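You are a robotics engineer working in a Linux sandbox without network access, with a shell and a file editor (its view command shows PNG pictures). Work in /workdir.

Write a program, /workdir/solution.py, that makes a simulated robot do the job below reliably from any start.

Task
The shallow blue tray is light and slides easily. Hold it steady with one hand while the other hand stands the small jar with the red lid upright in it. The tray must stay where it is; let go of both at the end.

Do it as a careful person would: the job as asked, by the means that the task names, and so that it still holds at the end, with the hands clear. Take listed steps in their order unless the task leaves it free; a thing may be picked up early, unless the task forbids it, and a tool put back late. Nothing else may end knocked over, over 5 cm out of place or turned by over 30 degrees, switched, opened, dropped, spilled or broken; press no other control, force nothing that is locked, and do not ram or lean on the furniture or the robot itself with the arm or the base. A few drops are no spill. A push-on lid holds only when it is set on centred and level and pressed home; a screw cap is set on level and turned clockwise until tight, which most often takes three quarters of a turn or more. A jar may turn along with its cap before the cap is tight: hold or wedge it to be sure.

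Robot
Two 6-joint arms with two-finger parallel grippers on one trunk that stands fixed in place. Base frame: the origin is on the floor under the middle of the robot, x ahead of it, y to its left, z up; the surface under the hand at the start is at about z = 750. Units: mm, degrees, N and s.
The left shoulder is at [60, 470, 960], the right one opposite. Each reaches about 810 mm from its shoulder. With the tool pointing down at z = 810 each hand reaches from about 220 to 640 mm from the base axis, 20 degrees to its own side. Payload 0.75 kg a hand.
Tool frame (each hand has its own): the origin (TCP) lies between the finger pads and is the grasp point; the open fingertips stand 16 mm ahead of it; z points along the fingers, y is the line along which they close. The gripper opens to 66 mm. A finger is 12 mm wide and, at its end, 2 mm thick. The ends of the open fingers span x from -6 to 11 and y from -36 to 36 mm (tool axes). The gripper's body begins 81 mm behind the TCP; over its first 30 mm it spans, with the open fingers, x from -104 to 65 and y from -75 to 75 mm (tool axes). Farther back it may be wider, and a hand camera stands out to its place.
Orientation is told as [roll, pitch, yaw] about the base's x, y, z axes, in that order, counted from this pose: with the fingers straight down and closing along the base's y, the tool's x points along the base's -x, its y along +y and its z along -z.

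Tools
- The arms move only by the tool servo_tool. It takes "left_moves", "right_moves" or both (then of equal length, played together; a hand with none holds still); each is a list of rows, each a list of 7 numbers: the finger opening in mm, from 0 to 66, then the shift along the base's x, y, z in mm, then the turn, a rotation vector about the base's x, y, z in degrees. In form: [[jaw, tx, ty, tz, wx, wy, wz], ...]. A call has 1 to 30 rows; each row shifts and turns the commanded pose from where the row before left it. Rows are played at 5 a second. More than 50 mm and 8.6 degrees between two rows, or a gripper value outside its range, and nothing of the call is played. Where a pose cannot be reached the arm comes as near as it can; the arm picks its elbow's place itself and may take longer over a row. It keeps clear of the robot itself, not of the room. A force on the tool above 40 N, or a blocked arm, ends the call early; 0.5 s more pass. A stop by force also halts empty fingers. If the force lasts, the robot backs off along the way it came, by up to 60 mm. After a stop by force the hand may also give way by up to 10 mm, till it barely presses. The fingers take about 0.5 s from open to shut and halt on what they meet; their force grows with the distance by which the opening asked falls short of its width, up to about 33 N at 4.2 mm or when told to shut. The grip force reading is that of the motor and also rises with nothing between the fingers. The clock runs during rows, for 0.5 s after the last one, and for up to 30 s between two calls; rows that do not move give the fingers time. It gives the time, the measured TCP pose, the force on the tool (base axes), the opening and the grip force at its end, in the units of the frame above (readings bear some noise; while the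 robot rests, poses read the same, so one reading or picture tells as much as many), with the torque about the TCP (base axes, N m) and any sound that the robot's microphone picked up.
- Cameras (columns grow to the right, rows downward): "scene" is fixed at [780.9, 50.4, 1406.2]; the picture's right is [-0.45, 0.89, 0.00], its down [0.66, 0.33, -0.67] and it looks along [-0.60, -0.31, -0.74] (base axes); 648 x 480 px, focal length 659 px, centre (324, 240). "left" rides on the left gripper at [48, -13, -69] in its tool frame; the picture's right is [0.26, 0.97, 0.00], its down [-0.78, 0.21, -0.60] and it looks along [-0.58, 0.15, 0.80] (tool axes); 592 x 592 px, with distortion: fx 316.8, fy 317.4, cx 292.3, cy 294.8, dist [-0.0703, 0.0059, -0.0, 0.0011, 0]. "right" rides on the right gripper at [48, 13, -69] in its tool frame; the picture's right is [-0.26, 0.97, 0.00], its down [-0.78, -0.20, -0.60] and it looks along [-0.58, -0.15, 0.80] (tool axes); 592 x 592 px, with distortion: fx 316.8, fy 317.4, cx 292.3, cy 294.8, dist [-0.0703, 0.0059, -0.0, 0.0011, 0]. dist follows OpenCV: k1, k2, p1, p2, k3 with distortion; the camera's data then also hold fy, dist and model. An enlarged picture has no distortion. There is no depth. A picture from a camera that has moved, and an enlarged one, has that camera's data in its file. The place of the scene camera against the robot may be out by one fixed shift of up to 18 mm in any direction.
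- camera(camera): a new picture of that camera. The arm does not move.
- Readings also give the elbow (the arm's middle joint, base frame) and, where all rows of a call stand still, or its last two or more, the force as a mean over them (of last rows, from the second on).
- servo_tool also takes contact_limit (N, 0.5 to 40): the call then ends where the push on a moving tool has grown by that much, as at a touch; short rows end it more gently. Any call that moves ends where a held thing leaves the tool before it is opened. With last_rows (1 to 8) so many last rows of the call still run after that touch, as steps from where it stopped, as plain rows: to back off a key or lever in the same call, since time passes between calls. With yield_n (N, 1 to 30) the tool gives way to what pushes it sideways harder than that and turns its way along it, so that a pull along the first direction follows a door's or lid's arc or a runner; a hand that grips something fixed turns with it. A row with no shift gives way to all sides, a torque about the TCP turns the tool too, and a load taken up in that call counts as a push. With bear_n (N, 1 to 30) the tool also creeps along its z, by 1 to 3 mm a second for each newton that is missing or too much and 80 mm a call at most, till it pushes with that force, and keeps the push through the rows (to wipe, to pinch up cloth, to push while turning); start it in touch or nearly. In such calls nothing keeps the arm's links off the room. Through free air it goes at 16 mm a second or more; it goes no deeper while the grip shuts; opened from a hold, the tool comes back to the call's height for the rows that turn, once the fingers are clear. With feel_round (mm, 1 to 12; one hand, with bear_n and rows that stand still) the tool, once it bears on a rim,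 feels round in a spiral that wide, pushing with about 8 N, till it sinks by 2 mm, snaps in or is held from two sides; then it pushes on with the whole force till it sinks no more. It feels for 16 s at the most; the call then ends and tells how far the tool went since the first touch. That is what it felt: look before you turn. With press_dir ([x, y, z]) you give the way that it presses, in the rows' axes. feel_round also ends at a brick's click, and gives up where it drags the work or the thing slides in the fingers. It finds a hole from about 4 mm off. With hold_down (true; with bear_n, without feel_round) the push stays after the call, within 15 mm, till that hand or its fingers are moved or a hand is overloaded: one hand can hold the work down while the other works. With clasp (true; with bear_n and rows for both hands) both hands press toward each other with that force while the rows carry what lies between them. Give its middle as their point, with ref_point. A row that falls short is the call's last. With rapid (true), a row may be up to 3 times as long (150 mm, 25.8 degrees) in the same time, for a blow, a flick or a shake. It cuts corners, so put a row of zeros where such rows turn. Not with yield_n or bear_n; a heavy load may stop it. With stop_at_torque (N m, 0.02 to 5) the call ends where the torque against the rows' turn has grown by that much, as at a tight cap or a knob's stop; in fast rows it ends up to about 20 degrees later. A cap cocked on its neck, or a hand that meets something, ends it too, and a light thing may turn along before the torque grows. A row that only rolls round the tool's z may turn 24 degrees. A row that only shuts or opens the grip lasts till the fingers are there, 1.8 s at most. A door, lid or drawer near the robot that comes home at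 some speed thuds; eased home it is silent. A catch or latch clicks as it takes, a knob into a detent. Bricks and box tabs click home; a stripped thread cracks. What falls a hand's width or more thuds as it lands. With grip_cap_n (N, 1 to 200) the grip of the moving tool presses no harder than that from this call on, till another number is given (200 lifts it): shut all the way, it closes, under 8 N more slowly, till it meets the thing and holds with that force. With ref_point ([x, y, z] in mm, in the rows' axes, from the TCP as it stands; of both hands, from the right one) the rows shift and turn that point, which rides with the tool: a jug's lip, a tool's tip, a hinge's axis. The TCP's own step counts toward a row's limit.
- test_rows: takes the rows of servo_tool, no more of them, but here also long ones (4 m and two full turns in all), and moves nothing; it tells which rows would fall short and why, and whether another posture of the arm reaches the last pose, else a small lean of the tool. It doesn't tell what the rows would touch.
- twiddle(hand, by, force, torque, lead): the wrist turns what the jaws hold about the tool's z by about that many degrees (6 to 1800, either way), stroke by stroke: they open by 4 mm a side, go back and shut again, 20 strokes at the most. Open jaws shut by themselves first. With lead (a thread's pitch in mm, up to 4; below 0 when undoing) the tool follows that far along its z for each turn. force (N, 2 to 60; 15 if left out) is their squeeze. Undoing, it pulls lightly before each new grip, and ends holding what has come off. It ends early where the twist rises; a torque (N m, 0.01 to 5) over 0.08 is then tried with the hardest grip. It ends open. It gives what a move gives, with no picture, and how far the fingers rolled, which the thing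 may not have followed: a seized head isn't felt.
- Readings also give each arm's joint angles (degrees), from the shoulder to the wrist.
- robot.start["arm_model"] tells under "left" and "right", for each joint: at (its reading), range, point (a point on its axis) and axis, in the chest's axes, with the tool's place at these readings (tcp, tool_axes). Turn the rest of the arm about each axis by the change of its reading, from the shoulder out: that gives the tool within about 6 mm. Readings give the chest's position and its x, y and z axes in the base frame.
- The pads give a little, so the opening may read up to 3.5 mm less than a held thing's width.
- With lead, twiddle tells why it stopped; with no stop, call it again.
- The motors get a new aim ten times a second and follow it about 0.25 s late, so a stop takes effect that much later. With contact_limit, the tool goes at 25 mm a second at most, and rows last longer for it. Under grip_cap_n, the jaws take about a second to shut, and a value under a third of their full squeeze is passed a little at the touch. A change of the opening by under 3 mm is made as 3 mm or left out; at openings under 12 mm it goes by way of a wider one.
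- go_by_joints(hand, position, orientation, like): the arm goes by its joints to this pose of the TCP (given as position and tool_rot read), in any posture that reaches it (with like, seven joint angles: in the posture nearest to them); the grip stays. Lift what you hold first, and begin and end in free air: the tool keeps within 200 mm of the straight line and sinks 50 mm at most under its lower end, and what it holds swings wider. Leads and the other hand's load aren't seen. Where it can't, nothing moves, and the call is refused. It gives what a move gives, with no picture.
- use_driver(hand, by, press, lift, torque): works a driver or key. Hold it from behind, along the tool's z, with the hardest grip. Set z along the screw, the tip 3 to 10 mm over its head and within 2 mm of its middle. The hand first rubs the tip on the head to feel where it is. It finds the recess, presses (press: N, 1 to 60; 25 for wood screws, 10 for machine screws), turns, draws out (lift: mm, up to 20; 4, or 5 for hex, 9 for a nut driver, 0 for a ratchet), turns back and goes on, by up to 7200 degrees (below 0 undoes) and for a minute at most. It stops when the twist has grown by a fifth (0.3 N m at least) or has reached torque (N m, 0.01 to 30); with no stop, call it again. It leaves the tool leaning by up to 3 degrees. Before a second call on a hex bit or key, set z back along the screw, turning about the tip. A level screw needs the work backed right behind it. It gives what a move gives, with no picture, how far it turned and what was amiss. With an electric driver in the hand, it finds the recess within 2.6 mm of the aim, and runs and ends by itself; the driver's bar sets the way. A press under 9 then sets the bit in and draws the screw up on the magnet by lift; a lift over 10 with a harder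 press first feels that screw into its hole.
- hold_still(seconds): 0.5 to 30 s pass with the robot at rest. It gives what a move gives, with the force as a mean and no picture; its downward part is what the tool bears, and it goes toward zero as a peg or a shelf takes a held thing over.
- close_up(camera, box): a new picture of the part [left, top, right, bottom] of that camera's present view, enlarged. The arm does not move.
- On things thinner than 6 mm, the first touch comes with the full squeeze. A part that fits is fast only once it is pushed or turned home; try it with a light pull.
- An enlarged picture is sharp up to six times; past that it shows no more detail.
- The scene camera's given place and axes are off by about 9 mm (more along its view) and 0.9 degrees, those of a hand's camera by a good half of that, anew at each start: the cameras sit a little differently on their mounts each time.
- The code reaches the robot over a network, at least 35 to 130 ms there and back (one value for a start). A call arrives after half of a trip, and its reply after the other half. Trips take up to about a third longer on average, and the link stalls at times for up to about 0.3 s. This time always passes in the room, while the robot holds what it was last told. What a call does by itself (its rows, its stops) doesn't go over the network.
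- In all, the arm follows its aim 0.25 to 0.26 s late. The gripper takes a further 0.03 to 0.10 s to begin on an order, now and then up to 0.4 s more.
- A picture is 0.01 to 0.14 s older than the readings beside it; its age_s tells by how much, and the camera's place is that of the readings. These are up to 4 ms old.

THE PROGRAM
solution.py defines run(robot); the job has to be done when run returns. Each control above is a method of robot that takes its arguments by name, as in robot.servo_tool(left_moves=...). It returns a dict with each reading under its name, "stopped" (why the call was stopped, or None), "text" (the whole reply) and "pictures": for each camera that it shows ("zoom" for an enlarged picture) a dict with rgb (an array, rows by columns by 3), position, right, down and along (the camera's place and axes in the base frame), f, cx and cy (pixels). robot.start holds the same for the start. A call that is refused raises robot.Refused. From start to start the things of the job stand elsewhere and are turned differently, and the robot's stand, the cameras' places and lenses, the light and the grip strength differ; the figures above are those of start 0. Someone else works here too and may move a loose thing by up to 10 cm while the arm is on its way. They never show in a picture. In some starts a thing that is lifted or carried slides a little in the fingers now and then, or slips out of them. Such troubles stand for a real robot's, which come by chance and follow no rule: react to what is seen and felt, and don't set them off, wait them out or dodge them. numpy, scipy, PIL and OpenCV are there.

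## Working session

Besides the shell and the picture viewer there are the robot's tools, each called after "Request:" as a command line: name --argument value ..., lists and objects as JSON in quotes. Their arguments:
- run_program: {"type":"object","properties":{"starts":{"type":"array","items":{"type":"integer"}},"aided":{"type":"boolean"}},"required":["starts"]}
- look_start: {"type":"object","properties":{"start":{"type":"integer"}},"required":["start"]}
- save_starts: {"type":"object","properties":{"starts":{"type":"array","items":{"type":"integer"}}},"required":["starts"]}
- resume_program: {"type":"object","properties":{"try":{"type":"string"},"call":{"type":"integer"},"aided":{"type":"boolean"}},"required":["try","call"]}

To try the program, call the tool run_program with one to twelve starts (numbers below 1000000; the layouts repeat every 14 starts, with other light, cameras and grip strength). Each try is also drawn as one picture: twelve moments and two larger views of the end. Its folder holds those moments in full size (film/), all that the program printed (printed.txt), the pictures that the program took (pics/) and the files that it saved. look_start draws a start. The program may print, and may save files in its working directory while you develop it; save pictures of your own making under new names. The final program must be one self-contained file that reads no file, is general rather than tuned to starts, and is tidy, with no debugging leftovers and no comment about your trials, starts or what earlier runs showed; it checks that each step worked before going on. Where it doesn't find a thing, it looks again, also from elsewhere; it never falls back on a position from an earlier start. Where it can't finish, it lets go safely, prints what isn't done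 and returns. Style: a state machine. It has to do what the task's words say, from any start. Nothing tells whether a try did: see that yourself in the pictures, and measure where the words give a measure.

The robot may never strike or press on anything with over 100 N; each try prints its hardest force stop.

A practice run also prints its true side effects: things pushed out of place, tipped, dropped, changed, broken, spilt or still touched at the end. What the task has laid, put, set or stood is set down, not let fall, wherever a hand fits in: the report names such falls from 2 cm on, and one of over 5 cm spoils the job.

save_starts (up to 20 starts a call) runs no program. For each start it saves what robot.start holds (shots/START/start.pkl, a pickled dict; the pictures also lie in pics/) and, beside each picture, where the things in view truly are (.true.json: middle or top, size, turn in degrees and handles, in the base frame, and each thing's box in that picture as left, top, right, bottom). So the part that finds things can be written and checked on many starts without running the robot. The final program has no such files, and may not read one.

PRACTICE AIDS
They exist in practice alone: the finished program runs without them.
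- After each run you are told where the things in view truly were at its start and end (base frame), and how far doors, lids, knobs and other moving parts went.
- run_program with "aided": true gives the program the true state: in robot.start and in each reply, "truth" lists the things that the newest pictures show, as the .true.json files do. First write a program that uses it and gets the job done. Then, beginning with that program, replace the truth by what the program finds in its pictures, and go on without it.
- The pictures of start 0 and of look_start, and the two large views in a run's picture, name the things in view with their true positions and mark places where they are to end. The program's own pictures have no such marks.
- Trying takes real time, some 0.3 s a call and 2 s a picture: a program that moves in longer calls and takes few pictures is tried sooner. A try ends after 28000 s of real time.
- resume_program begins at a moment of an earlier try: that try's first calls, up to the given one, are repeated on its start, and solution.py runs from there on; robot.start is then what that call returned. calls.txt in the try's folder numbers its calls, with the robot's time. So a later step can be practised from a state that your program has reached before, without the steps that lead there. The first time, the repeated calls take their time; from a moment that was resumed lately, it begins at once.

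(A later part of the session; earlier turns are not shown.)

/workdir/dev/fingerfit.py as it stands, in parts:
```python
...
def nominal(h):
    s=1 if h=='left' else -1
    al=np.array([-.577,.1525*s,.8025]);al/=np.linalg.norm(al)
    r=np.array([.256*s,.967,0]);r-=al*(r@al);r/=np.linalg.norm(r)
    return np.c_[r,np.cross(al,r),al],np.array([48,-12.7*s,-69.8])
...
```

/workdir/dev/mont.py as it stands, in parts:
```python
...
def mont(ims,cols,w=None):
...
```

View /workdir/dev/t.png

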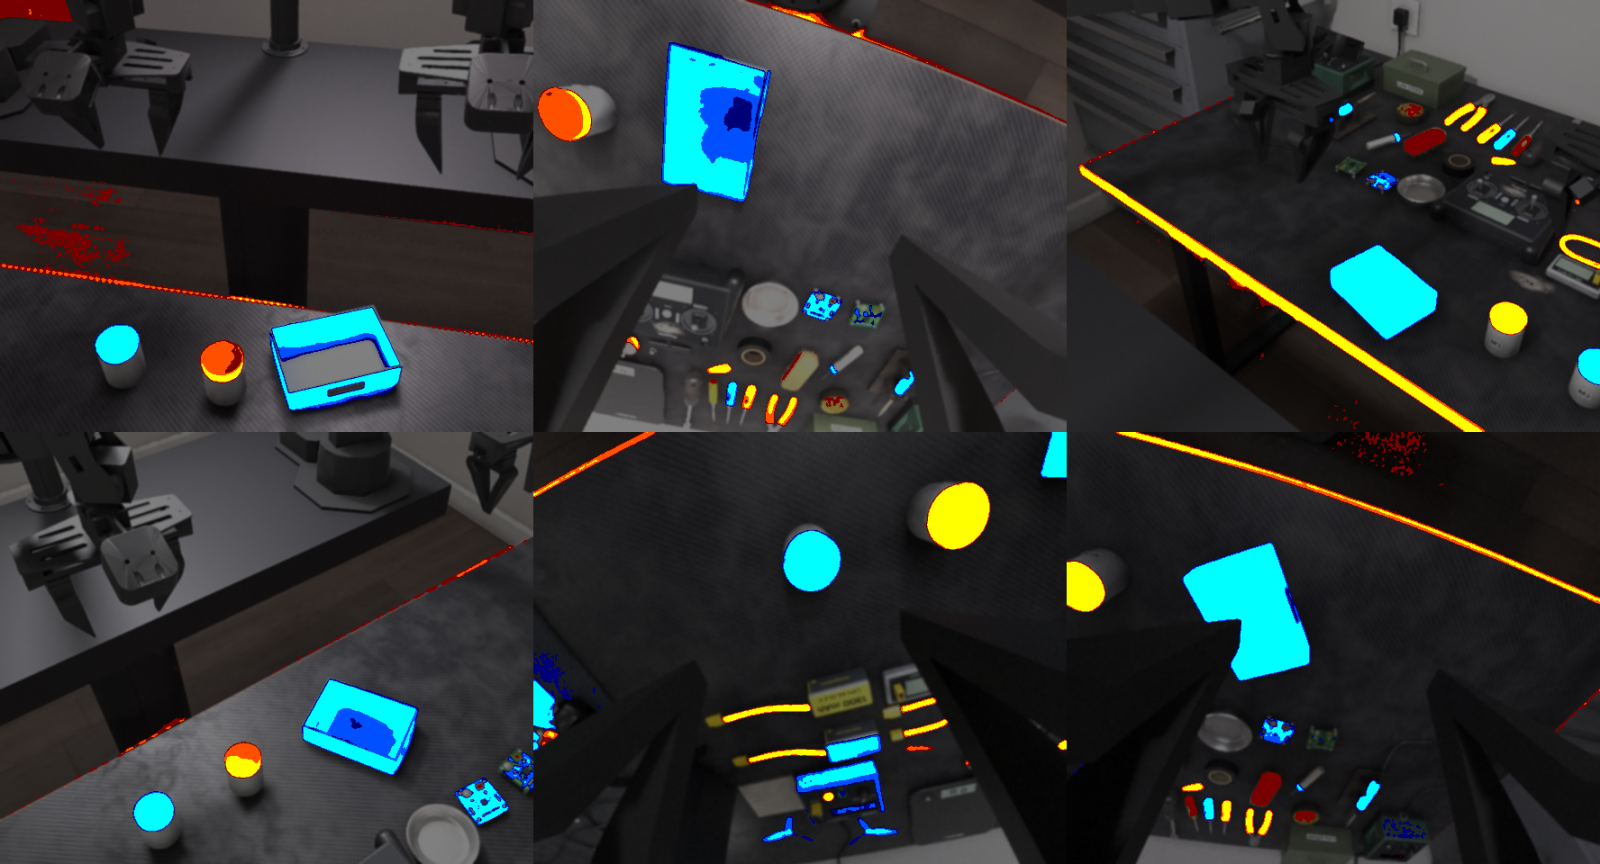

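View /workdir/dev/t2.png

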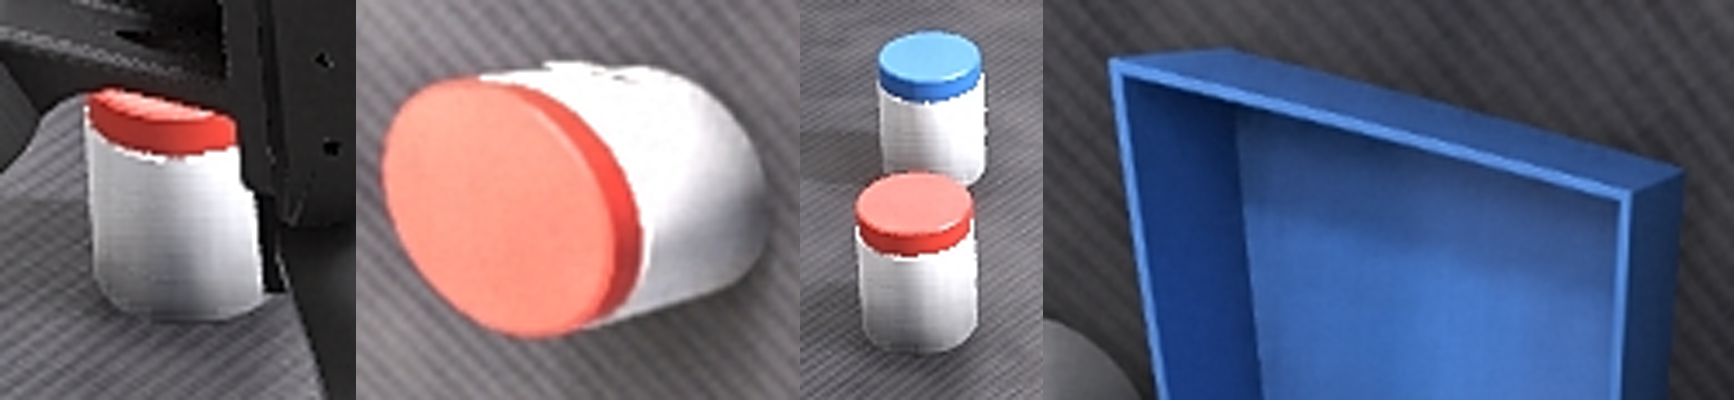

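```bash
cd /workdir; cat > dev/p1.py <<'E'
"""Stand the red-lidded jar in the blue tray while the other hand holds the tray.

One hand pinches a wall of the tray, the other carries the jar by its body.  The
hands lean apart so that both fit over the tray.  The arms' readings are only roughly
true, so every grip is aimed with the hand's own camera, whose place on the hand is
found from the fingertips that it sees.  Units are mm, degrees and N; a pose is a
4 x 4 matrix in the base frame.
"""
import itertools
from dataclasses import dataclass
from enum import Enum, auto

import cv2
import numpy as np
from scipy.ndimage import map_coordinates
from scipy.spatial.transform import Rotation

# The things.  The origin of each lies under its middle, on its foot.
TABLE_Z = 750.0
TRAY_HALF = np.array([65.0, 45.0])
TRAY_HEIGHT = 34.0
TRAY_WALL = 2.0
JAR_RADIUS = 23.0
JAR_HEIGHT = 58.0
LID_RADIUS = 22.4
LID_HEIGHT = 11.0

# The robot.
JAW_OPEN = 66.0
FINGERTIP_Z = 16.0
UP = np.array([0.0, 0.0, 1.0])


# ---------------------------------------------------------------- geometry

def pose(position=(0, 0, 0), axes=np.eye(3)):
    result = np.eye(4)
    result[:3, :3], result[:3, 3] = axes, position
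    return result


def turn(vector):
    return Rotation.from_rotvec(vector, degrees=True).as_matrix()


def turn_between(start, end):
    return Rotation.from_matrix(end[:3, :3] @ start[:3, :3].T).as_rotvec(degrees=True)


def apply(frame, points):
    return np.asarray(points) @ frame[:3, :3].T + frame[:3, 3]


def inverse(frame):
    return pose(-frame[:3, 3] @ frame[:3, :3], frame[:3, :3].T)


def shifted(frame, shift):
    return pose(frame[:3, 3] + shift, frame[:3, :3])


def unit(vectors):
    return vectors / np.maximum(np.linalg.norm(vectors, axis=-1, keepdims=True), 1e-9)


def on_table(place, yaw=0.0):
    return pose([place[0], place[1], TABLE_Z], turn([0, 0, yaw]))


def yaw_of(frame):
    return np.degrees(np.arctan2(frame[1, 0], frame[0, 0]))


def angle_between(a, b):
    return np.degrees(np.arccos(np.clip(np.sum(unit(a) * unit(b), axis=-1), -1, 1)))


def wrapped(angle, period=360.0):
    return (angle + period / 2) % period - period / 2


def apart(a, b):
    """Level distance between two poses."""
    return np.linalg.norm(a[:2, 3] - b[:2, 3])


class Solid:
    """A convex body between two rings of corners."""

    def __init__(self, lower, upper):
        lower, upper = np.array(lower, float), np.array(upper, float)
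        count = len(lower)
        ring, following = np.arange(count), np.roll(np.arange(count), -1)
        self.middle = np.r_[lower, upper].mean(axis=0)
        self.radius = np.linalg.norm(np.r_[lower, upper] - self.middle, axis=1).max()
        anchors = np.r_[lower, lower[:1], upper[:1]]
        normals = unit(np.r_[np.cross(lower[following] - lower, upper - lower), [UP, UP]])
        self.normals = normals * np.sign(np.sum(normals * (anchors - self.middle), 1))[:, None]
        self.offsets = np.sum(self.normals * anchors, axis=1)
        self.starts = np.r_[lower, upper, lower]
        self.ends = np.r_[lower[following], upper[following], upper]
        self.sides = np.c_[np.r_[ring, ring, ring],
                           np.r_[[count] * count, [count + 1] * count, np.roll(ring, 1)]]

    def outline(self, eye):
        """The edges that bound the body as seen from eye, and their planes' outward normals."""
        facing = self.normals @ eye > self.offsets
        chosen = facing[self.sides[:, 0]] != facing[self.sides[:, 1]]
        starts, ends = self.starts[chosen] - eye, self.ends[chosen] - eye
        planes = unit(np.cross(starts, ends))
        return starts, ends, planes * -np.sign(planes @ (self.middle - eye))[:, None]

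    def beyond(self, frame, eye, rays):
        """The angle (radians) by which each ray passes the body; below zero it hits."""
        planes = self.outline(apply(inverse(frame), eye))[2]
        return np.max(rays @ frame[:3, :3] @ planes.T, axis=1, initial=-1.0)


def rectangle(x0, x1, y0, y1, z):
    return [[x0, y0, z], [x1, y0, z], [x1, y1, z], [x0, y1, z]]


def circle(radius, z):
    angles = np.linspace(0, 2 * np.pi, 36, endpoint=False)
    return np.c_[radius * np.cos(angles), radius * np.sin(angles), np.full(len(angles), z)]


TRAY = Solid(*(rectangle(-TRAY_HALF[0], TRAY_HALF[0], -TRAY_HALF[1], TRAY_HALF[1], z)
               for z in (0, TRAY_HEIGHT)))
JAR = Solid(circle(JAR_RADIUS, 0), circle(JAR_RADIUS, JAR_HEIGHT))
LID = Solid(circle(LID_RADIUS, JAR_HEIGHT - LID_HEIGHT), circle(LID_RADIUS, JAR_HEIGHT - 0.5))


def finger_solids(opening):
    """Both fingers in the tool frame, slightly oversize."""
    half = opening / 2
    return [Solid(rectangle(-2, 9.3, side * (half - 0.6), side * (half + 2.6), FINGERTIP_Z + 0.5),
                  rectangle(-25, 26, side * (half + 5), side * (half + 30), -48))
            for side in (1, -1)]


def finger_edges(opening):
    """Points on the fingers' outline in the tool frame, and directions that lead off it."""
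    half = opening / 2
    back = np.array([8.64, half + 1.9, FINGERTIP_Z]) \
        + np.linspace(2, 24, 12)[:, None] * [0.208, 0.43, -1]
    tip = np.array([8.64, half, FINGERTIP_Z]) + np.linspace(2, 8, 5)[:, None] * [-1, 0, 0]
    front = np.array([-1.15, half, FINGERTIP_Z]) \
        + np.linspace(2, 45, 14)[:, None] * [-0.352, 0.097, -1]
    points = np.r_[back, tip, front]
    along = np.concatenate([np.gradient(edge, axis=0) for edge in (back, -tip, -front)])
    return np.r_[points, points * [1, -1, 1]], np.r_[along, -along * [1, -1, 1]]


# ---------------------------------------------------------------- seeing

class View:
    """A picture, its camera's pose, and the known bodies that hide parts of it."""

    def __init__(self, picture, camera=None):
        self.rgb = cv2.GaussianBlur(np.asarray(picture["rgb"], np.float32), (0, 0), 0.8)
        self.camera = camera_pose(picture) if camera is None else camera
        self.eye = self.camera[:3, 3]
        self.focal = picture["f"]
        self.matrix = np.array([[picture["f"], 0, picture["cx"] - 0.5],
                                [0, picture.get("fy", picture["f"]), picture["cy"] - 0.5],
                                [0, 0, 1]])
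        self.distortion = np.array(picture.get("dist", np.zeros(5)), float)
        self.covers = []
        # How far the given pose may be out: a tilt about the pivot, and in height.
        self.pivot, self.tilt_doubt, self.height_doubt = self.eye, 0.5, 10.0

    def pixels(self, points):
        local = apply(inverse(self.camera), points)
        x, y = (local[..., axis] / np.maximum(local[..., 2], 1.0) for axis in (0, 1))
        k1, k2, p1, p2, k3 = self.distortion
        r2 = x * x + y * y
        gain = 1 + r2 * (k1 + r2 * (k2 + r2 * k3))
        bent = np.stack([x * gain + 2 * p1 * x * y + p2 * (r2 + 2 * x * x),
                         y * gain + p1 * (r2 + 2 * y * y) + 2 * p2 * x * y], axis=-1)
        return bent * np.diag(self.matrix)[:2] + self.matrix[:2, 2]

    def rays(self, pixels):
        flat = cv2.undistortPoints(np.array(pixels, float).reshape(-1, 1, 2),
                                   self.matrix, self.distortion)[:, 0]
        return unit(np.c_[flat, np.ones(len(flat))]) @ self.camera[:3, :3].T

    def meet_level(self, ray, z):
        return self.eye + ray * (z - self.eye[2]) / min(ray[2], -0.02)

    def covered(self, rays):
        hidden = np.zeros(len(rays), bool)
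        for solid, frame in self.covers:
            hidden |= solid.beyond(frame, self.eye, rays) < 3 / self.focal
        return hidden


def camera_pose(picture):
    axes = np.c_[picture["right"], picture["down"], picture["along"]]
    return pose(picture["position"], Rotation.from_matrix(axes).as_matrix())


def sample(image, pixels):
    return map_coordinates(image, [pixels[..., 1], pixels[..., 0]], order=1, mode="nearest")


def steepest_rise(image, pixels, normals, reach):
    """Where the image rises fastest along each normal, and by how much."""
    track = pixels[:, None] + np.arange(-reach, reach + 0.1, 0.25)[:, None] * normals[:, None]
    rise = sample(image, track + normals[:, None]) - sample(image, track - normals[:, None])
    return track[np.arange(len(pixels)), rise.argmax(axis=1)], rise.max(axis=1)


def find_mount(shots, nominal):
    """The hand camera's pose in the tool frame, from (picture, opening) pairs.

    Also gives the share of the fingers' outline that was found where that pose puts it.
    """
    def outline(view, opening):
        points, along = finger_edges(opening)
        pixels = view.pixels(points)
        tangents = unit(view.pixels(points + 0.1 * along) - pixels)
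        return points, pixels, tangents[:, ::-1] * [1, -1]

    def mounted(error):
        return pose(nominal[:3, 3] + error[:3], turn(error[3:]) @ nominal[:3, :3])

    views = [(View(picture, nominal), opening) for picture, opening in shots]
    shifts = np.array(list(itertools.product(np.arange(-18, 18.1, 1.2), repeat=3)))
    contrast = 0
    for view, opening in views:
        points, _, normals = outline(view, opening)
        light, pixels = np.log(view.rgb.max(axis=2) + 60), view.pixels(points - shifts[:, None])
        step = sample(light, pixels + 4 * normals) - sample(light, pixels - 4 * normals)
        contrast += np.clip(step, -0.2, 0.2).mean(axis=1)
    error = np.r_[shifts[contrast.argmax()], 0, 0, 0]
    firmness = np.diag(0.5 / np.array([5, 5, 5, 0.35, 0.35, 0.35]))
    for reach in (8, 6, 4, 3, 3):
        slopes, misses, found = [firmness], [-firmness @ error], []
        for view, opening in views:
            view.camera = mounted(error)
            points, pixels, normals = outline(view, opening)
            edge, rise = steepest_rise(view.rgb.max(axis=2), pixels, normals, reach)
            miss = np.sum((edge - pixels) * normals, axis=1)
            weight = np.clip(rise / 15, 0, 1) / np.hypot(1, miss / (reach / 5))
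            columns = []
            for nudge in np.eye(6) * 0.01:
                view.camera = mounted(error + nudge)
                columns.append(np.sum((view.pixels(points) - pixels) * normals, axis=1) / 0.01)
            slopes.append(np.transpose(columns) * weight[:, None])
            misses.append(miss * weight)
            found.append((np.abs(miss) < 1) & (rise > 3))
        error += np.linalg.lstsq(np.concatenate(slopes), np.concatenate(misses), rcond=None)[0]
    return mounted(error), np.mean(found)


@dataclass
class Patch:
    """A patch of one colour, as rays in the base frame."""
    mask: np.ndarray
    inside: np.ndarray
    border: np.ndarray
    outward: np.ndarray


def colour_patches(view, colour):
    red, green, blue = np.moveaxis(view.rgb, 2, 0)
    own, other = (blue, red) if colour == "blue" else (red, np.maximum(green, blue))
    excess = own - other
    purity = excess / (own + other + 30)
    mask = ((purity > 0.16) | (excess > 55)) & (excess > 14)
    mask = cv2.morphologyEx(mask.astype(np.uint8), cv2.MORPH_OPEN, np.ones((2, 2), np.uint8))
    limit = np.array(mask.shape[::-1]) - 4
    for contour in cv2.findContours(mask, cv2.RETR_EXTERNAL, cv2.CHAIN_APPROX_NONE)[0]:
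        if cv2.contourArea(contour) < 120:
            continue
        filled = cv2.drawContours(np.zeros_like(mask), [contour], 0, 1, -1) > 0
        if np.percentile(excess[filled], 90) < 40:
            continue
        line = contour[:, 0].astype(float)
        tangents = unit(np.roll(line, -4, axis=0) - np.roll(line, 4, axis=0))
        stride = len(line) // 300 + 1
        line, normals = line[::stride], (tangents[:, ::-1] * [-1, 1])[::stride]
        line = steepest_rise(-excess, line, normals, 3)[0]
        border = view.rays(line)
        ahead = view.rays(line + normals[:, ::-1] * [1, -1])
        usable = np.all((line > 3) & (line < limit), axis=1) & ~view.covered(border)
        if usable.sum() < 20:
            continue
        inside = np.argwhere(filled)[:, ::-1]
        yield Patch(filled, view.rays(inside[::len(inside) // 400 + 1]),
                    border[usable], unit(np.cross(border, ahead))[usable])


@dataclass
class Sighting:
    """A body's pose, and how well the picture bears it out."""
    frame: np.ndarray
    matched: float      # share of the patch's border that lies on the body's outline
    filled: float       # share of the body's uncovered image that the patch fills
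    contained: float    # share of the patch that lies within the body's image
    doubt: float        # spread of the position, mm

    @property
    def quality(self):
        return self.matched * self.filled * self.contained


def fit_outline(view, patch, solid, guess, tilt_doubt):
    """Move the body from the guess until its outline lies on the patch's border."""
    frame, moved = guess, np.zeros(6)
    home = apply(guess, solid.middle)
    lever = np.cross(np.eye(3), home - view.pivot) * np.radians(1)
    lever[2] = 0
    # An error in the camera's tilt also raises or lowers what it sees.
    spread = np.diag([40, 40, view.height_doubt, tilt_doubt, tilt_doubt, 30]) ** 2.0
    swing = np.c_[lever, np.diag([1, 1, 0])] * view.tilt_doubt
    firmness = np.linalg.inv(spread + swing.T @ swing)
    size = view.focal * solid.radius / max(np.linalg.norm(home - view.eye), solid.radius)
    for tolerance in np.r_[np.geomspace(max(size / 3, 4), 1, 9), 1, 1]:
        axes = frame[:3, :3]
        starts, ends, planes = (part @ axes.T
                                for part in solid.outline(apply(inverse(frame), view.eye)))
        if len(planes) == 0:
            return None
        agrees = patch.outward @ planes.T > 0.85
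        gaps = np.where(agrees, patch.border @ planes.T, -1.0)
        edge = gaps.argmax(axis=1)
        miss = gaps.max(axis=1) * view.focal
        start, span, normal = starts[edge], (ends - starts)[edge], planes[edge]
        across = np.cross(patch.border, normal)
        share = -np.sum(start * across, axis=1) / (np.sum(span * across, axis=1) + 1e-9)
        point = start + np.clip(share, 0, 1)[:, None] * span
        middle = apply(frame, solid.middle)
        slope = np.c_[normal, np.radians(np.cross(point + view.eye - middle, normal))]
        slope *= (view.focal / np.linalg.norm(point, axis=1))[:, None]
        weight = agrees.any(axis=1) / (1 + (miss / tolerance) ** 2) ** 2 / (3 * tolerance ** 2)
        certainty = slope.T @ (slope * weight[:, None]) + firmness
        step = np.linalg.solve(certainty, slope.T @ (weight * miss) - firmness @ moved)
        moved += step
        frame = pose(middle + step[:3], turn(step[3:])) @ shifted(frame, -middle)
    if solid is not TRAY:
        moved[5] = 0
    if moved @ firmness @ moved > 25:
        return None
    stride = int(np.clip(size / 10, 3, 8))
    grid = np.mgrid[0:patch.mask.shape[1]:stride, 0:patch.mask.shape[0]:stride].reshape(2, -1).T
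    rays = view.rays(grid)
    hits = solid.beyond(frame, view.eye, rays) < -1 / view.focal
    expected = grid[hits][~view.covered(rays[hits])]
    if len(expected) < 10:
        return None
    return Sighting(frame, np.mean(np.abs(miss) < 1.5),
                    patch.mask[expected[:, 1], expected[:, 0]].mean(),
                    np.mean(solid.beyond(frame, view.eye, patch.inside) < 3 / view.focal),
                    np.sqrt(np.trace(np.linalg.inv(certainty)[:3, :3])))


def in_work_area(point):
    return 150 < point[0] < 760 and abs(point[1]) < 600


def best_sighting(sightings, least):
    good = [s for s in sightings if s and s.quality > least and s.doubt < 12]
    return max(good, key=lambda s: s.quality, default=None)


def find_tray(view, expected=None):
    sightings = []
    for patch in colour_patches(view, "blue"):
        centre = unit(patch.inside.mean(axis=0))
        place = view.meet_level(centre, TABLE_Z + TRAY_HEIGHT / 2)
        width = np.radians(angle_between(patch.inside, centre).max()) \
            * np.linalg.norm(place - view.eye)
        if width < 35:
            continue
        if expected is not None:
            sightings.append(fit_outline(view, patch, TRAY, expected, 0.3))
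            if best_sighting(sightings, 0.7):
                break
        if in_work_area(place):
            sightings += [fit_outline(view, patch, TRAY, on_table(place, yaw), 0.3)
                          for yaw in range(0, 180, 30)]
    seen = best_sighting(sightings, 0.42)
    if seen and expected is not None and seen.frame[:3, 0] @ expected[:3, 0] < 0:
        seen.frame = seen.frame @ pose(axes=turn([0, 0, 180]))
    return seen


def find_jar(view, colour="red", expected=None):
    """An upright jar, by its lid."""
    sightings = []
    for patch in colour_patches(view, colour):
        centre = unit(patch.inside.mean(axis=0))
        place = view.meet_level(centre, TABLE_Z + LID.middle[2])
        if expected is not None \
                and angle_between(apply(expected, LID.middle) - view.eye, centre) < 25:
            sightings.append(fit_outline(view, patch, LID, expected, 2.0))
        if in_work_area(place):
            sightings.append(fit_outline(view, patch, LID, on_table(place), 0.5))
    return best_sighting(sightings, 0.5)

E
cat > dev/t1.py <<'E'
import pickle,json,time,sys
exec(open('dev/p1.py').read())
np.set_printoptions(precision=1,suppress=True,linewidth=200)
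R0=np.diag([-1.,1,-1])
def truth(s):
    T={}
    for c in ['scene','left','right']:
        for t in json.load(open(f'shots/{s}/pics/000_{c}.true.json'))['things']:
            if 'centre' in t: T[t['name']]=t
    return T
for s in map(int,sys.argv[1:]):
    d=pickle.load(open(f'shots/{s}/start.pkl','rb'));T=truth(s)
    for c in ['scene','left','right']:
        t0=time.time();p=d['pictures'][c];o=f'{s} {c:5s}'
        if c=='scene': v=View(p);o+='     '
        else:
            tool=pose(d[c+'_position'],Rotation.from_euler('xyz',d[c+'_tool_rot'],degrees=True).as_matrix()@R0)
            m,q=find_mount([(p,66)],inverse(tool)@camera_pose(p));o+=f' {q:.2f}'
            v=View(p,tool@m);v.covers=[(f,tool) for f in finger_solids(66)];v.pivot=tool[:3,3];v.tilt_doubt=3
        for n,r in(('blue motor tray',find_tray(v)),('M3 parts jar',find_jar(v)),('M2 parts jar',find_jar(v,'blue'))):
            if r is None: o+=' | '+' '*40;continue
            e=r.frame[:3,3]-[*T[n]['centre'][:2],750]
            o+=' | %5.1f %5.1f %5.1f'%tuple(e)+' y%5.1f t%4.1f q%.2f d%3.1f'%(wrapped(yaw_of(r.frame)-T[n]['yaw'],180) if n[0]=='b' else 0,angle_between(r.frame[:3,2],UP),r.quality,r.doubt)
        print(o,'%.1fs'%(time.time()-t0))
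E
python3 dev/t1.py $(seq 0 19)
```

```text
0 scene      | -13.3 -16.1 -25.2 y  0.1 t 0.2 q0.96 d2.3 |  -7.8 -11.0 -15.7 y  0.0 t 0.4 q0.99 d6.0 |  -8.3 -10.4 -18.0 y  0.0 t 0.5 q1.00 d7.2 0.1s
0 left  0.98 |  20.5  18.1   8.6 y  4.4 t 2.2 q0.98 d3.2 |                                          |                                          0.5s
0 right 0.35 |                                          | -28.4 -14.7 -15.3 y  0.0 t 2.6 q1.00 d1.8 | -22.4 -13.7 -10.5 y  0.0 t 1.5 q1.00 d1.4 0.4s
1 scene      | -20.9  -3.5 -22.7 y  0.5 t 0.9 q0.99 d2.7 | -17.2  -7.1 -11.5 y  0.0 t 0.3 q1.00 d5.2 |                                          0.1s
1 left  0.40 |  -9.1   6.8   1.8 y -4.1 t 0.4 q0.98 d1.6 |                                          |                                          0.4s
1 right 0.95 |   2.5 -10.4 -11.4 y  0.2 t 0.5 q0.99 d2.7 |   3.4 -12.5  -1.9 y  0.0 t 0.4 q1.00 d2.5 |   3.7 -14.4   1.2 y  0.0 t 0.5 q1.00 d3.4 0.5s
2 scene      |  -9.0  13.3   8.6 y -0.0 t 0.3 q0.97 d2.3 |  -9.9  12.0   6.0 y  0.0 t 0.1 q1.00 d5.5 | -10.9   9.8   3.3 y  0.0 t 0.1 q0.99 d6.7 0.1s
2 left  0.52 |   4.8  -6.5   1.9 y  4.8 t 2.2 q0.95 d6.5 |                                          |                                          0.4s
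2 right 0.92 |  -5.1  -3.5  -4.2 y  1.3 t 1.1 q0.99 d4.6 |  -0.5  -0.5  -3.6 y  0.0 t 0.8 q1.00 d5.0 |   6.1  -2.7  -5.9 y  0.0 t 1.4 q0.99 d5.3 0.6s
3 scene      |  -0.6 -14.5   1.0 y -0.8 t 0.3 q0.59 d2.1 |  -1.0 -15.4   4.1 y  0.0 t 0.2 q1.00 d6.9 |  -3.8 -22.2  -0.4 y  0.0 t 0.1 q1.00 d8.8 0.1s
3 left  0.92 |  -5.5   3.3  -0.8 y -1.6 t 1.2 q0.98 d1.4 |  -7.1  -0.1  -8.5 y  0.0 t 1.1 q0.99 d5.8 |                                          0.4s
3 right 0.95 |                                          |  10.9   0.2   3.7 y  0.0 t 1.4 q1.00 d2.3 |  13.2  -0.2   5.2 y  0.0 t 1.0 q0.99 d2.6 0.5s
4 scene      |  12.0   0.2 -11.8 y -0.5 t 0.3 q0.84 d2.2 |  12.1  -0.8  -9.9 y  0.0 t 0.2 q0.98 d4.6 |  15.7  -2.9  -3.8 y  0.0 t 0.1 q0.98 d8.2 0.1s
4 left  0.97 |  -7.6  -0.1   3.3 y -0.0 t 1.5 q0.79 d1.6 |                                          |                                          0.4s
4 right 0.81 |  -9.0 -12.0  -5.6 y  2.5 t 1.9 q0.97 d1.3 |  -4.4  -8.6  -4.6 y  0.0 t 1.4 q1.00 d2.9 |   2.6  -8.7  -1.3 y  0.0 t 0.5 q1.00 d2.7 0.5s
5 scene      |  32.4  -6.6 -19.3 y  0.3 t 0.2 q0.90 d4.4 |  36.0  -0.1 -10.0 y  0.0 t 0.3 q1.00 d9.2 |                                          0.1s
5 left  0.47 |  -2.1   8.0  -3.6 y -1.1 t 0.7 q0.90 d1.3 |                                          |                                          0.5s
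5 right 0.98 |  -4.4  -2.3   5.3 y -1.3 t 1.4 q1.00 d4.6 |  -6.5  -1.9  -2.1 y  0.0 t 0.4 q1.00 d1.9 |  -8.0  -2.6  -4.4 y  0.0 t 1.3 q1.00 d2.7 0.5s
6 scene      |   4.4   2.2   6.7 y  0.4 t 0.2 q0.99 d2.3 |   6.6   2.6   6.0 y  0.0 t 0.1 q1.00 d6.5 |   9.0   2.2   2.9 y  0.0 t 0.0 q1.00 d6.0 0.2s
6 left  0.89 |  14.4   5.6  -5.8 y -0.8 t 2.4 q0.74 d1.9 |  10.0   6.9  -3.8 y  0.0 t 1.4 q1.00 d3.1 |                                          0.4s
6 right 0.82 |  -5.9  10.4   9.7 y -2.0 t 1.8 q0.99 d2.2 |  -9.0   9.4   1.6 y  0.0 t 0.7 q1.00 d2.2 | -12.7   7.6  -4.0 y  0.0 t 0.3 q1.00 d2.3 0.5s
7 scene      |  -3.2   8.5  -7.0 y -0.5 t 0.1 q0.95 d4.1 |  -6.1   7.7 -12.2 y  0.0 t 0.4 q1.00 d6.8 |  -7.3   7.6 -14.8 y  0.0 t 0.5 q0.99 d8.4 0.1s
7 left  0.76 |  12.1  -0.4   8.6 y -2.1 t 1.7 q0.81 d2.4 |                                          |                                          0.4s
7 right 0.42 |  11.5 -11.8  -3.4 y -0.0 t 0.9 q0.99 d9.1 |  10.4  -7.0  -6.6 y  0.0 t 1.5 q1.00 d2.5 |   9.6  -7.7  -1.7 y  0.0 t 0.8 q1.00 d2.1 0.5s
8 scene      |  -6.6   0.7 -17.0 y -0.3 t 0.6 q1.00 d2.5 |  -7.3  12.3  -8.3 y  0.0 t 0.3 q0.98 d10.4 |                                          0.1s
8 left  0.89 |   6.3   0.9   5.6 y  0.1 t 2.4 q0.99 d3.3 |                                          |                                          0.4s
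8 right 0.87 |  -3.8 -10.2  -6.9 y -1.2 t 1.0 q0.98 d5.6 |  -5.3  -8.7  -4.6 y  0.0 t 0.7 q1.00 d2.3 |  -6.5 -10.2  -3.8 y  0.0 t 0.6 q0.99 d2.9 0.5s
9 scene      | -17.0  16.7 -14.0 y  1.4 t 0.4 q0.97 d2.8 | -10.5  11.1  -7.6 y  0.0 t 0.2 q0.98 d5.8 | -12.1  11.7 -16.6 y  0.0 t 0.3 q0.97 d5.4 0.1s
9 left  0.35 |   6.8  -9.4 -12.0 y  0.4 t 0.4 q0.99 d1.5 |                                          |                                          0.4s
9 right 0.90 |  -7.6  10.5   7.4 y  0.8 t 1.2 q0.99 d2.4 |  -3.4   9.6   1.7 y  0.0 t 0.3 q1.00 d2.8 |  -1.6   8.3  -4.0 y  0.0 t 0.9 q1.00 d2.8 0.6s
10 scene      |  -3.3 -23.6 -17.6 y  0.5 t 0.3 q0.99 d2.3 |   0.5 -18.9 -15.5 y  0.0 t 0.5 q1.00 d8.5 |   1.9 -18.2 -17.0 y  0.0 t 0.6 q1.00 d10.9 0.1s
10 left  0.90 |   9.2 -15.8  11.8 y  4.9 t 2.6 q0.99 d2.3 |                                          |                                          0.4s
10 right 0.87 |  25.9  -9.9   5.4 y -4.7 t 1.1 q0.99 d3.5 |   8.4 -12.6   4.0 y  0.0 t 0.6 q1.00 d4.6 |   0.1 -14.4   1.3 y  0.0 t 0.2 q0.99 d5.4 0.4s
11 scene      |  10.6  -8.2  -2.3 y -0.1 t 0.2 q0.98 d4.0 |   7.8  -7.0  -5.6 y  0.0 t 0.1 q1.00 d5.3 |                                          0.1s
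11 left  0.79 | -16.3  -0.3  -1.9 y  2.0 t 1.9 q0.98 d1.3 |                                          |                                          0.4s
11 right 0.87 |                                          |   2.8  11.7   2.0 y  0.0 t 0.7 q1.00 d2.6 |   3.2  10.5  -3.9 y  0.0 t 1.0 q0.99 d3.4 0.6s
12 scene      |                                          |   1.3  12.0  -1.8 y  0.0 t 0.0 q0.99 d4.6 |  -3.7  10.0  -8.7 y  0.0 t 0.2 q1.00 d5.2 0.1s
12 left  0.45 |  -3.2 -19.8   5.2 y  2.7 t 3.0 q0.99 d1.1 |   4.8 -16.6   8.5 y  0.0 t 1.6 q0.97 d5.7 |                                          0.4s
12 right 0.97 |                                          |                                          |   4.0  -1.2  -1.1 y  0.0 t 0.5 q0.99 d2.7 0.4s
13 scene      |  10.3  -6.7   0.3 y  1.0 t 0.0 q0.97 d4.1 |                                          |                                          0.1s
13 left  0.90 | -17.9 -10.7   0.1 y -1.0 t 2.8 q0.86 d1.1 | -18.9 -11.0   3.3 y  0.0 t 0.8 q1.00 d5.4 |                                          0.4s
13 right 0.87 |  -5.9  -2.9  -2.9 y -2.6 t 1.3 q0.99 d2.4 | -11.9  -4.9  -6.1 y  0.0 t 2.5 q1.00 d2.4 | -15.5  -6.1 -11.5 y  0.0 t 2.7 q1.00 d3.4 0.5s
14 scene      |  13.1  -6.2  -5.2 y -0.7 t 0.1 q0.99 d2.5 |  13.3  -5.9  -8.6 y  0.0 t 0.2 q1.00 d7.2 |  15.6  -5.7 -13.7 y  0.0 t 0.4 q0.99 d6.7 0.1s
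14 left  0.95 |  19.1  13.9   1.9 y  4.5 t 2.7 q0.98 d1.1 |                                          |                                          0.4s
14 right 0.73 |                                          |  -5.0  -5.7  -4.2 y  0.0 t 1.1 q1.00 d1.6 |   0.6  -6.1  -1.1 y  0.0 t 0.3 q1.00 d1.6 0.5s
15 scene      |   4.1  10.4  -4.6 y -0.8 t 0.2 q0.98 d3.0 |   2.2   8.7  -4.4 y  0.0 t 0.2 q1.00 d9.5 |   3.3   4.9  -8.3 y  0.0 t 0.3 q1.00 d11.2 0.2s
15 left  0.26 |  -9.0   7.5   2.8 y -4.1 t 0.8 q0.93 d1.1 |                                          |                                          0.4s
15 right 0.98 |                                          |   2.1  -9.4   1.3 y  0.0 t 1.1 q1.00 d1.1 |   2.4 -10.3   1.6 y  0.0 t 0.4 q0.91 d1.9 0.5s
16 scene      |   2.3  -7.1 -16.0 y -0.5 t 0.3 q0.83 d2.1 |   2.1  -9.0  -4.9 y  0.0 t 0.1 q0.99 d5.3 |   1.3  -8.2  -3.6 y  0.0 t 0.0 q0.99 d8.9 0.1s
16 left  0.61 |   4.7  -5.0   5.7 y  4.9 t 2.4 q0.97 d3.4 |                                          |                                          0.4s
16 right 0.94 |  -4.4  -4.3  -2.9 y  1.3 t 0.9 q0.99 d3.0 |   0.6  -1.1  -3.0 y  0.0 t 0.6 q0.99 d5.0 |   5.7  -2.7  -3.5 y  0.0 t 0.9 q1.00 d5.5 0.4s
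17 scene      | -13.7  -0.1 -17.2 y -2.0 t 0.7 q0.97 d3.6 | -15.2   1.2 -20.4 y  0.0 t 0.5 q0.99 d6.8 | -23.7  -2.3 -14.0 y  0.0 t 0.2 q0.97 d10.3 0.1s
17 left  0.77 |  -7.4   3.7   1.2 y -1.3 t 1.7 q0.98 d1.7 |  -9.0   1.9  -5.6 y  0.0 t 0.9 q1.00 d4.9 |                                          0.4s
17 right 0.92 |                                          |  10.0   1.8   2.3 y  0.0 t 1.0 q1.00 d3.0 |  12.6   0.6   3.8 y  0.0 t 1.0 q0.99 d2.8 0.4s
18 scene      | -15.2  15.7 -17.2 y -0.4 t 0.2 q0.80 d3.0 | -12.2  10.4  -9.4 y  0.0 t 0.2 q0.96 d6.0 | -14.9  14.8 -14.5 y  0.0 t 0.3 q0.97 d5.0 0.1s
18 left  0.98 |  -8.2   0.4   1.8 y -0.3 t 1.8 q0.83 d1.1 |                                          |                                          0.5s
18 right 0.89 | -15.3 -12.5 -10.1 y  2.3 t 1.6 q0.82 d2.2 | -10.6 -10.1  -9.0 y  0.0 t 1.5 q1.00 d3.4 |  -4.7  -9.3  -6.9 y  0.0 t 1.1 q1.00 d2.9 0.6s
19 scene      | -13.9 -21.0  -7.7 y -1.4 t 0.3 q0.96 d4.2 | -18.6 -25.3  -7.4 y  0.0 t 0.2 q1.00 d11.7 |                                          0.2s
19 left  0.39 |  -1.2   6.1   0.7 y -2.2 t 0.6 q0.88 d1.5 |  -7.7   5.5 -10.7 y  0.0 t 1.6 q0.99 d4.3 |                                          0.4s
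19 right 0.92 |  -8.4  -1.4   6.3 y -0.7 t 1.7 q0.99 d3.4 |  -8.1  -1.1  -2.3 y  0.0 t 0.6 q1.00 d2.6 |  -8.7  -1.8  -5.3 y  0.0 t 1.2 q0.99 d3.2 0.5s
```

```bash
cd /workdir; cat > dev/draw.py <<'E'
def draw_solid(img,v,solid,frame,col):
    a,b,_=solid.outline(apply(inverse(frame),v.eye))
    for s,e in zip(a,b):
        n=max(2,int(np.linalg.norm(e-s)/3))
        P=v.eye+(s+np.linspace(0,1,n)[:,None]*(e-s))@frame[:3,:3].T
        L=apply(inverse(v.camera),P);P=P[L[:,2]>0.5*np.linalg.norm(L,axis=1)]
        if len(P): dots(img,v.pixels(P),col)
def dots(img,U,col,r=8):
    for u in U:
        if np.all(np.abs(u)<2000): cv2.circle(img,tuple(int(round(a*8)) for a in u),r,col,-1,cv2.LINE_AA,3)
E
cat > dev/t2.py <<'E'
import pickle,json,time,sys
sys.path.insert(0,'dev');from mont import mont
exec(open('dev/p1.py').read());exec(open('dev/draw.py').read())
np.set_printoptions(precision=1,suppress=True,linewidth=200)
R0=np.diag([-1.,1,-1])
x,cams=pickle.load(open('dev/fingers.pkl','rb'));E=dict(zip(cams,x[9:].reshape(-1,6)))
ims=[]
for s in range(20):
    d=pickle.load(open(f'shots/{s}/start.pkl','rb'))
    for c in ['left','right']:
        p=d['pictures'][c]
        tool=pose(d[c+'_position'],Rotation.from_euler('xyz',d[c+'_tool_rot'],degrees=True).as_matrix()@R0)
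        m,q=find_mount([(p,66)],inverse(tool)@camera_pose(p))
        e=m[:3,3]-[48,-12.7 if c=='left' else 12.7,-69.8]-E[s,c][:3]
        if q<.7 or abs(e).max()>.7: print(s,c,round(q,2),e)
        if (s,c) in[(15,'left'),(0,'right'),(9,'left')]:
            i=(255*(p['rgb'][...,::-1]/255)**.6).astype(np.uint8).copy();dots(i,View(p,m).pixels(finger_edges(66)[0]),(0,0,255));ims.append(i[100:480])
for s in(3,12,18):
    p=pickle.load(open(f'shots/{s}/start.pkl','rb'))['pictures']['scene'];v=View(p);i=p['rgb'][...,::-1].copy()
    for pa in colour_patches(v,'blue'): dots(i,v.pixels(v.eye+100*pa.border),(0,255,0),5)
    r=find_tray(v)
    if r: draw_solid(i,v,TRAY,r.frame,(0,0,255));print(r.matched,r.filled,r.contained)
    ims.append(cv2.resize(i[290:480,230:526],None,fx=2,fy=2))
cv2.imwrite('dev/t.png',mont(ims,3))
E
python3 dev/t2.py
```

```text
0 right 0.35 [18.2 -6.3  9.5]
1 left 0.4 [0.5 0.4 1.4]
2 left 0.52 [0.1 0.2 2.1]
5 left 0.47 [ 0.7 -0.7  2.3]
7 left 0.76 [ 0.3  0.8 -0.9]
7 right 0.42 [-0.2  0.3 -0.6]
9 left 0.35 [-7.2 -2.4 13. ]
11 left 0.79 [ 0.6  1.5 -0.6]
12 left 0.45 [ 0.9 -0.7  3.7]
15 left 0.26 [ 0.7 -0.3 -0.3]
16 left 0.61 [ 0.4  0.2 -0. ]
17 left 0.77 [-1.1  0.1 -3. ]
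19 left 0.39 [ 0.3 -0.2  1. ]
0.6498054474708171 0.9030837004405287 1.0
0.8397435897435898 0.9515418502202643 1.0
```

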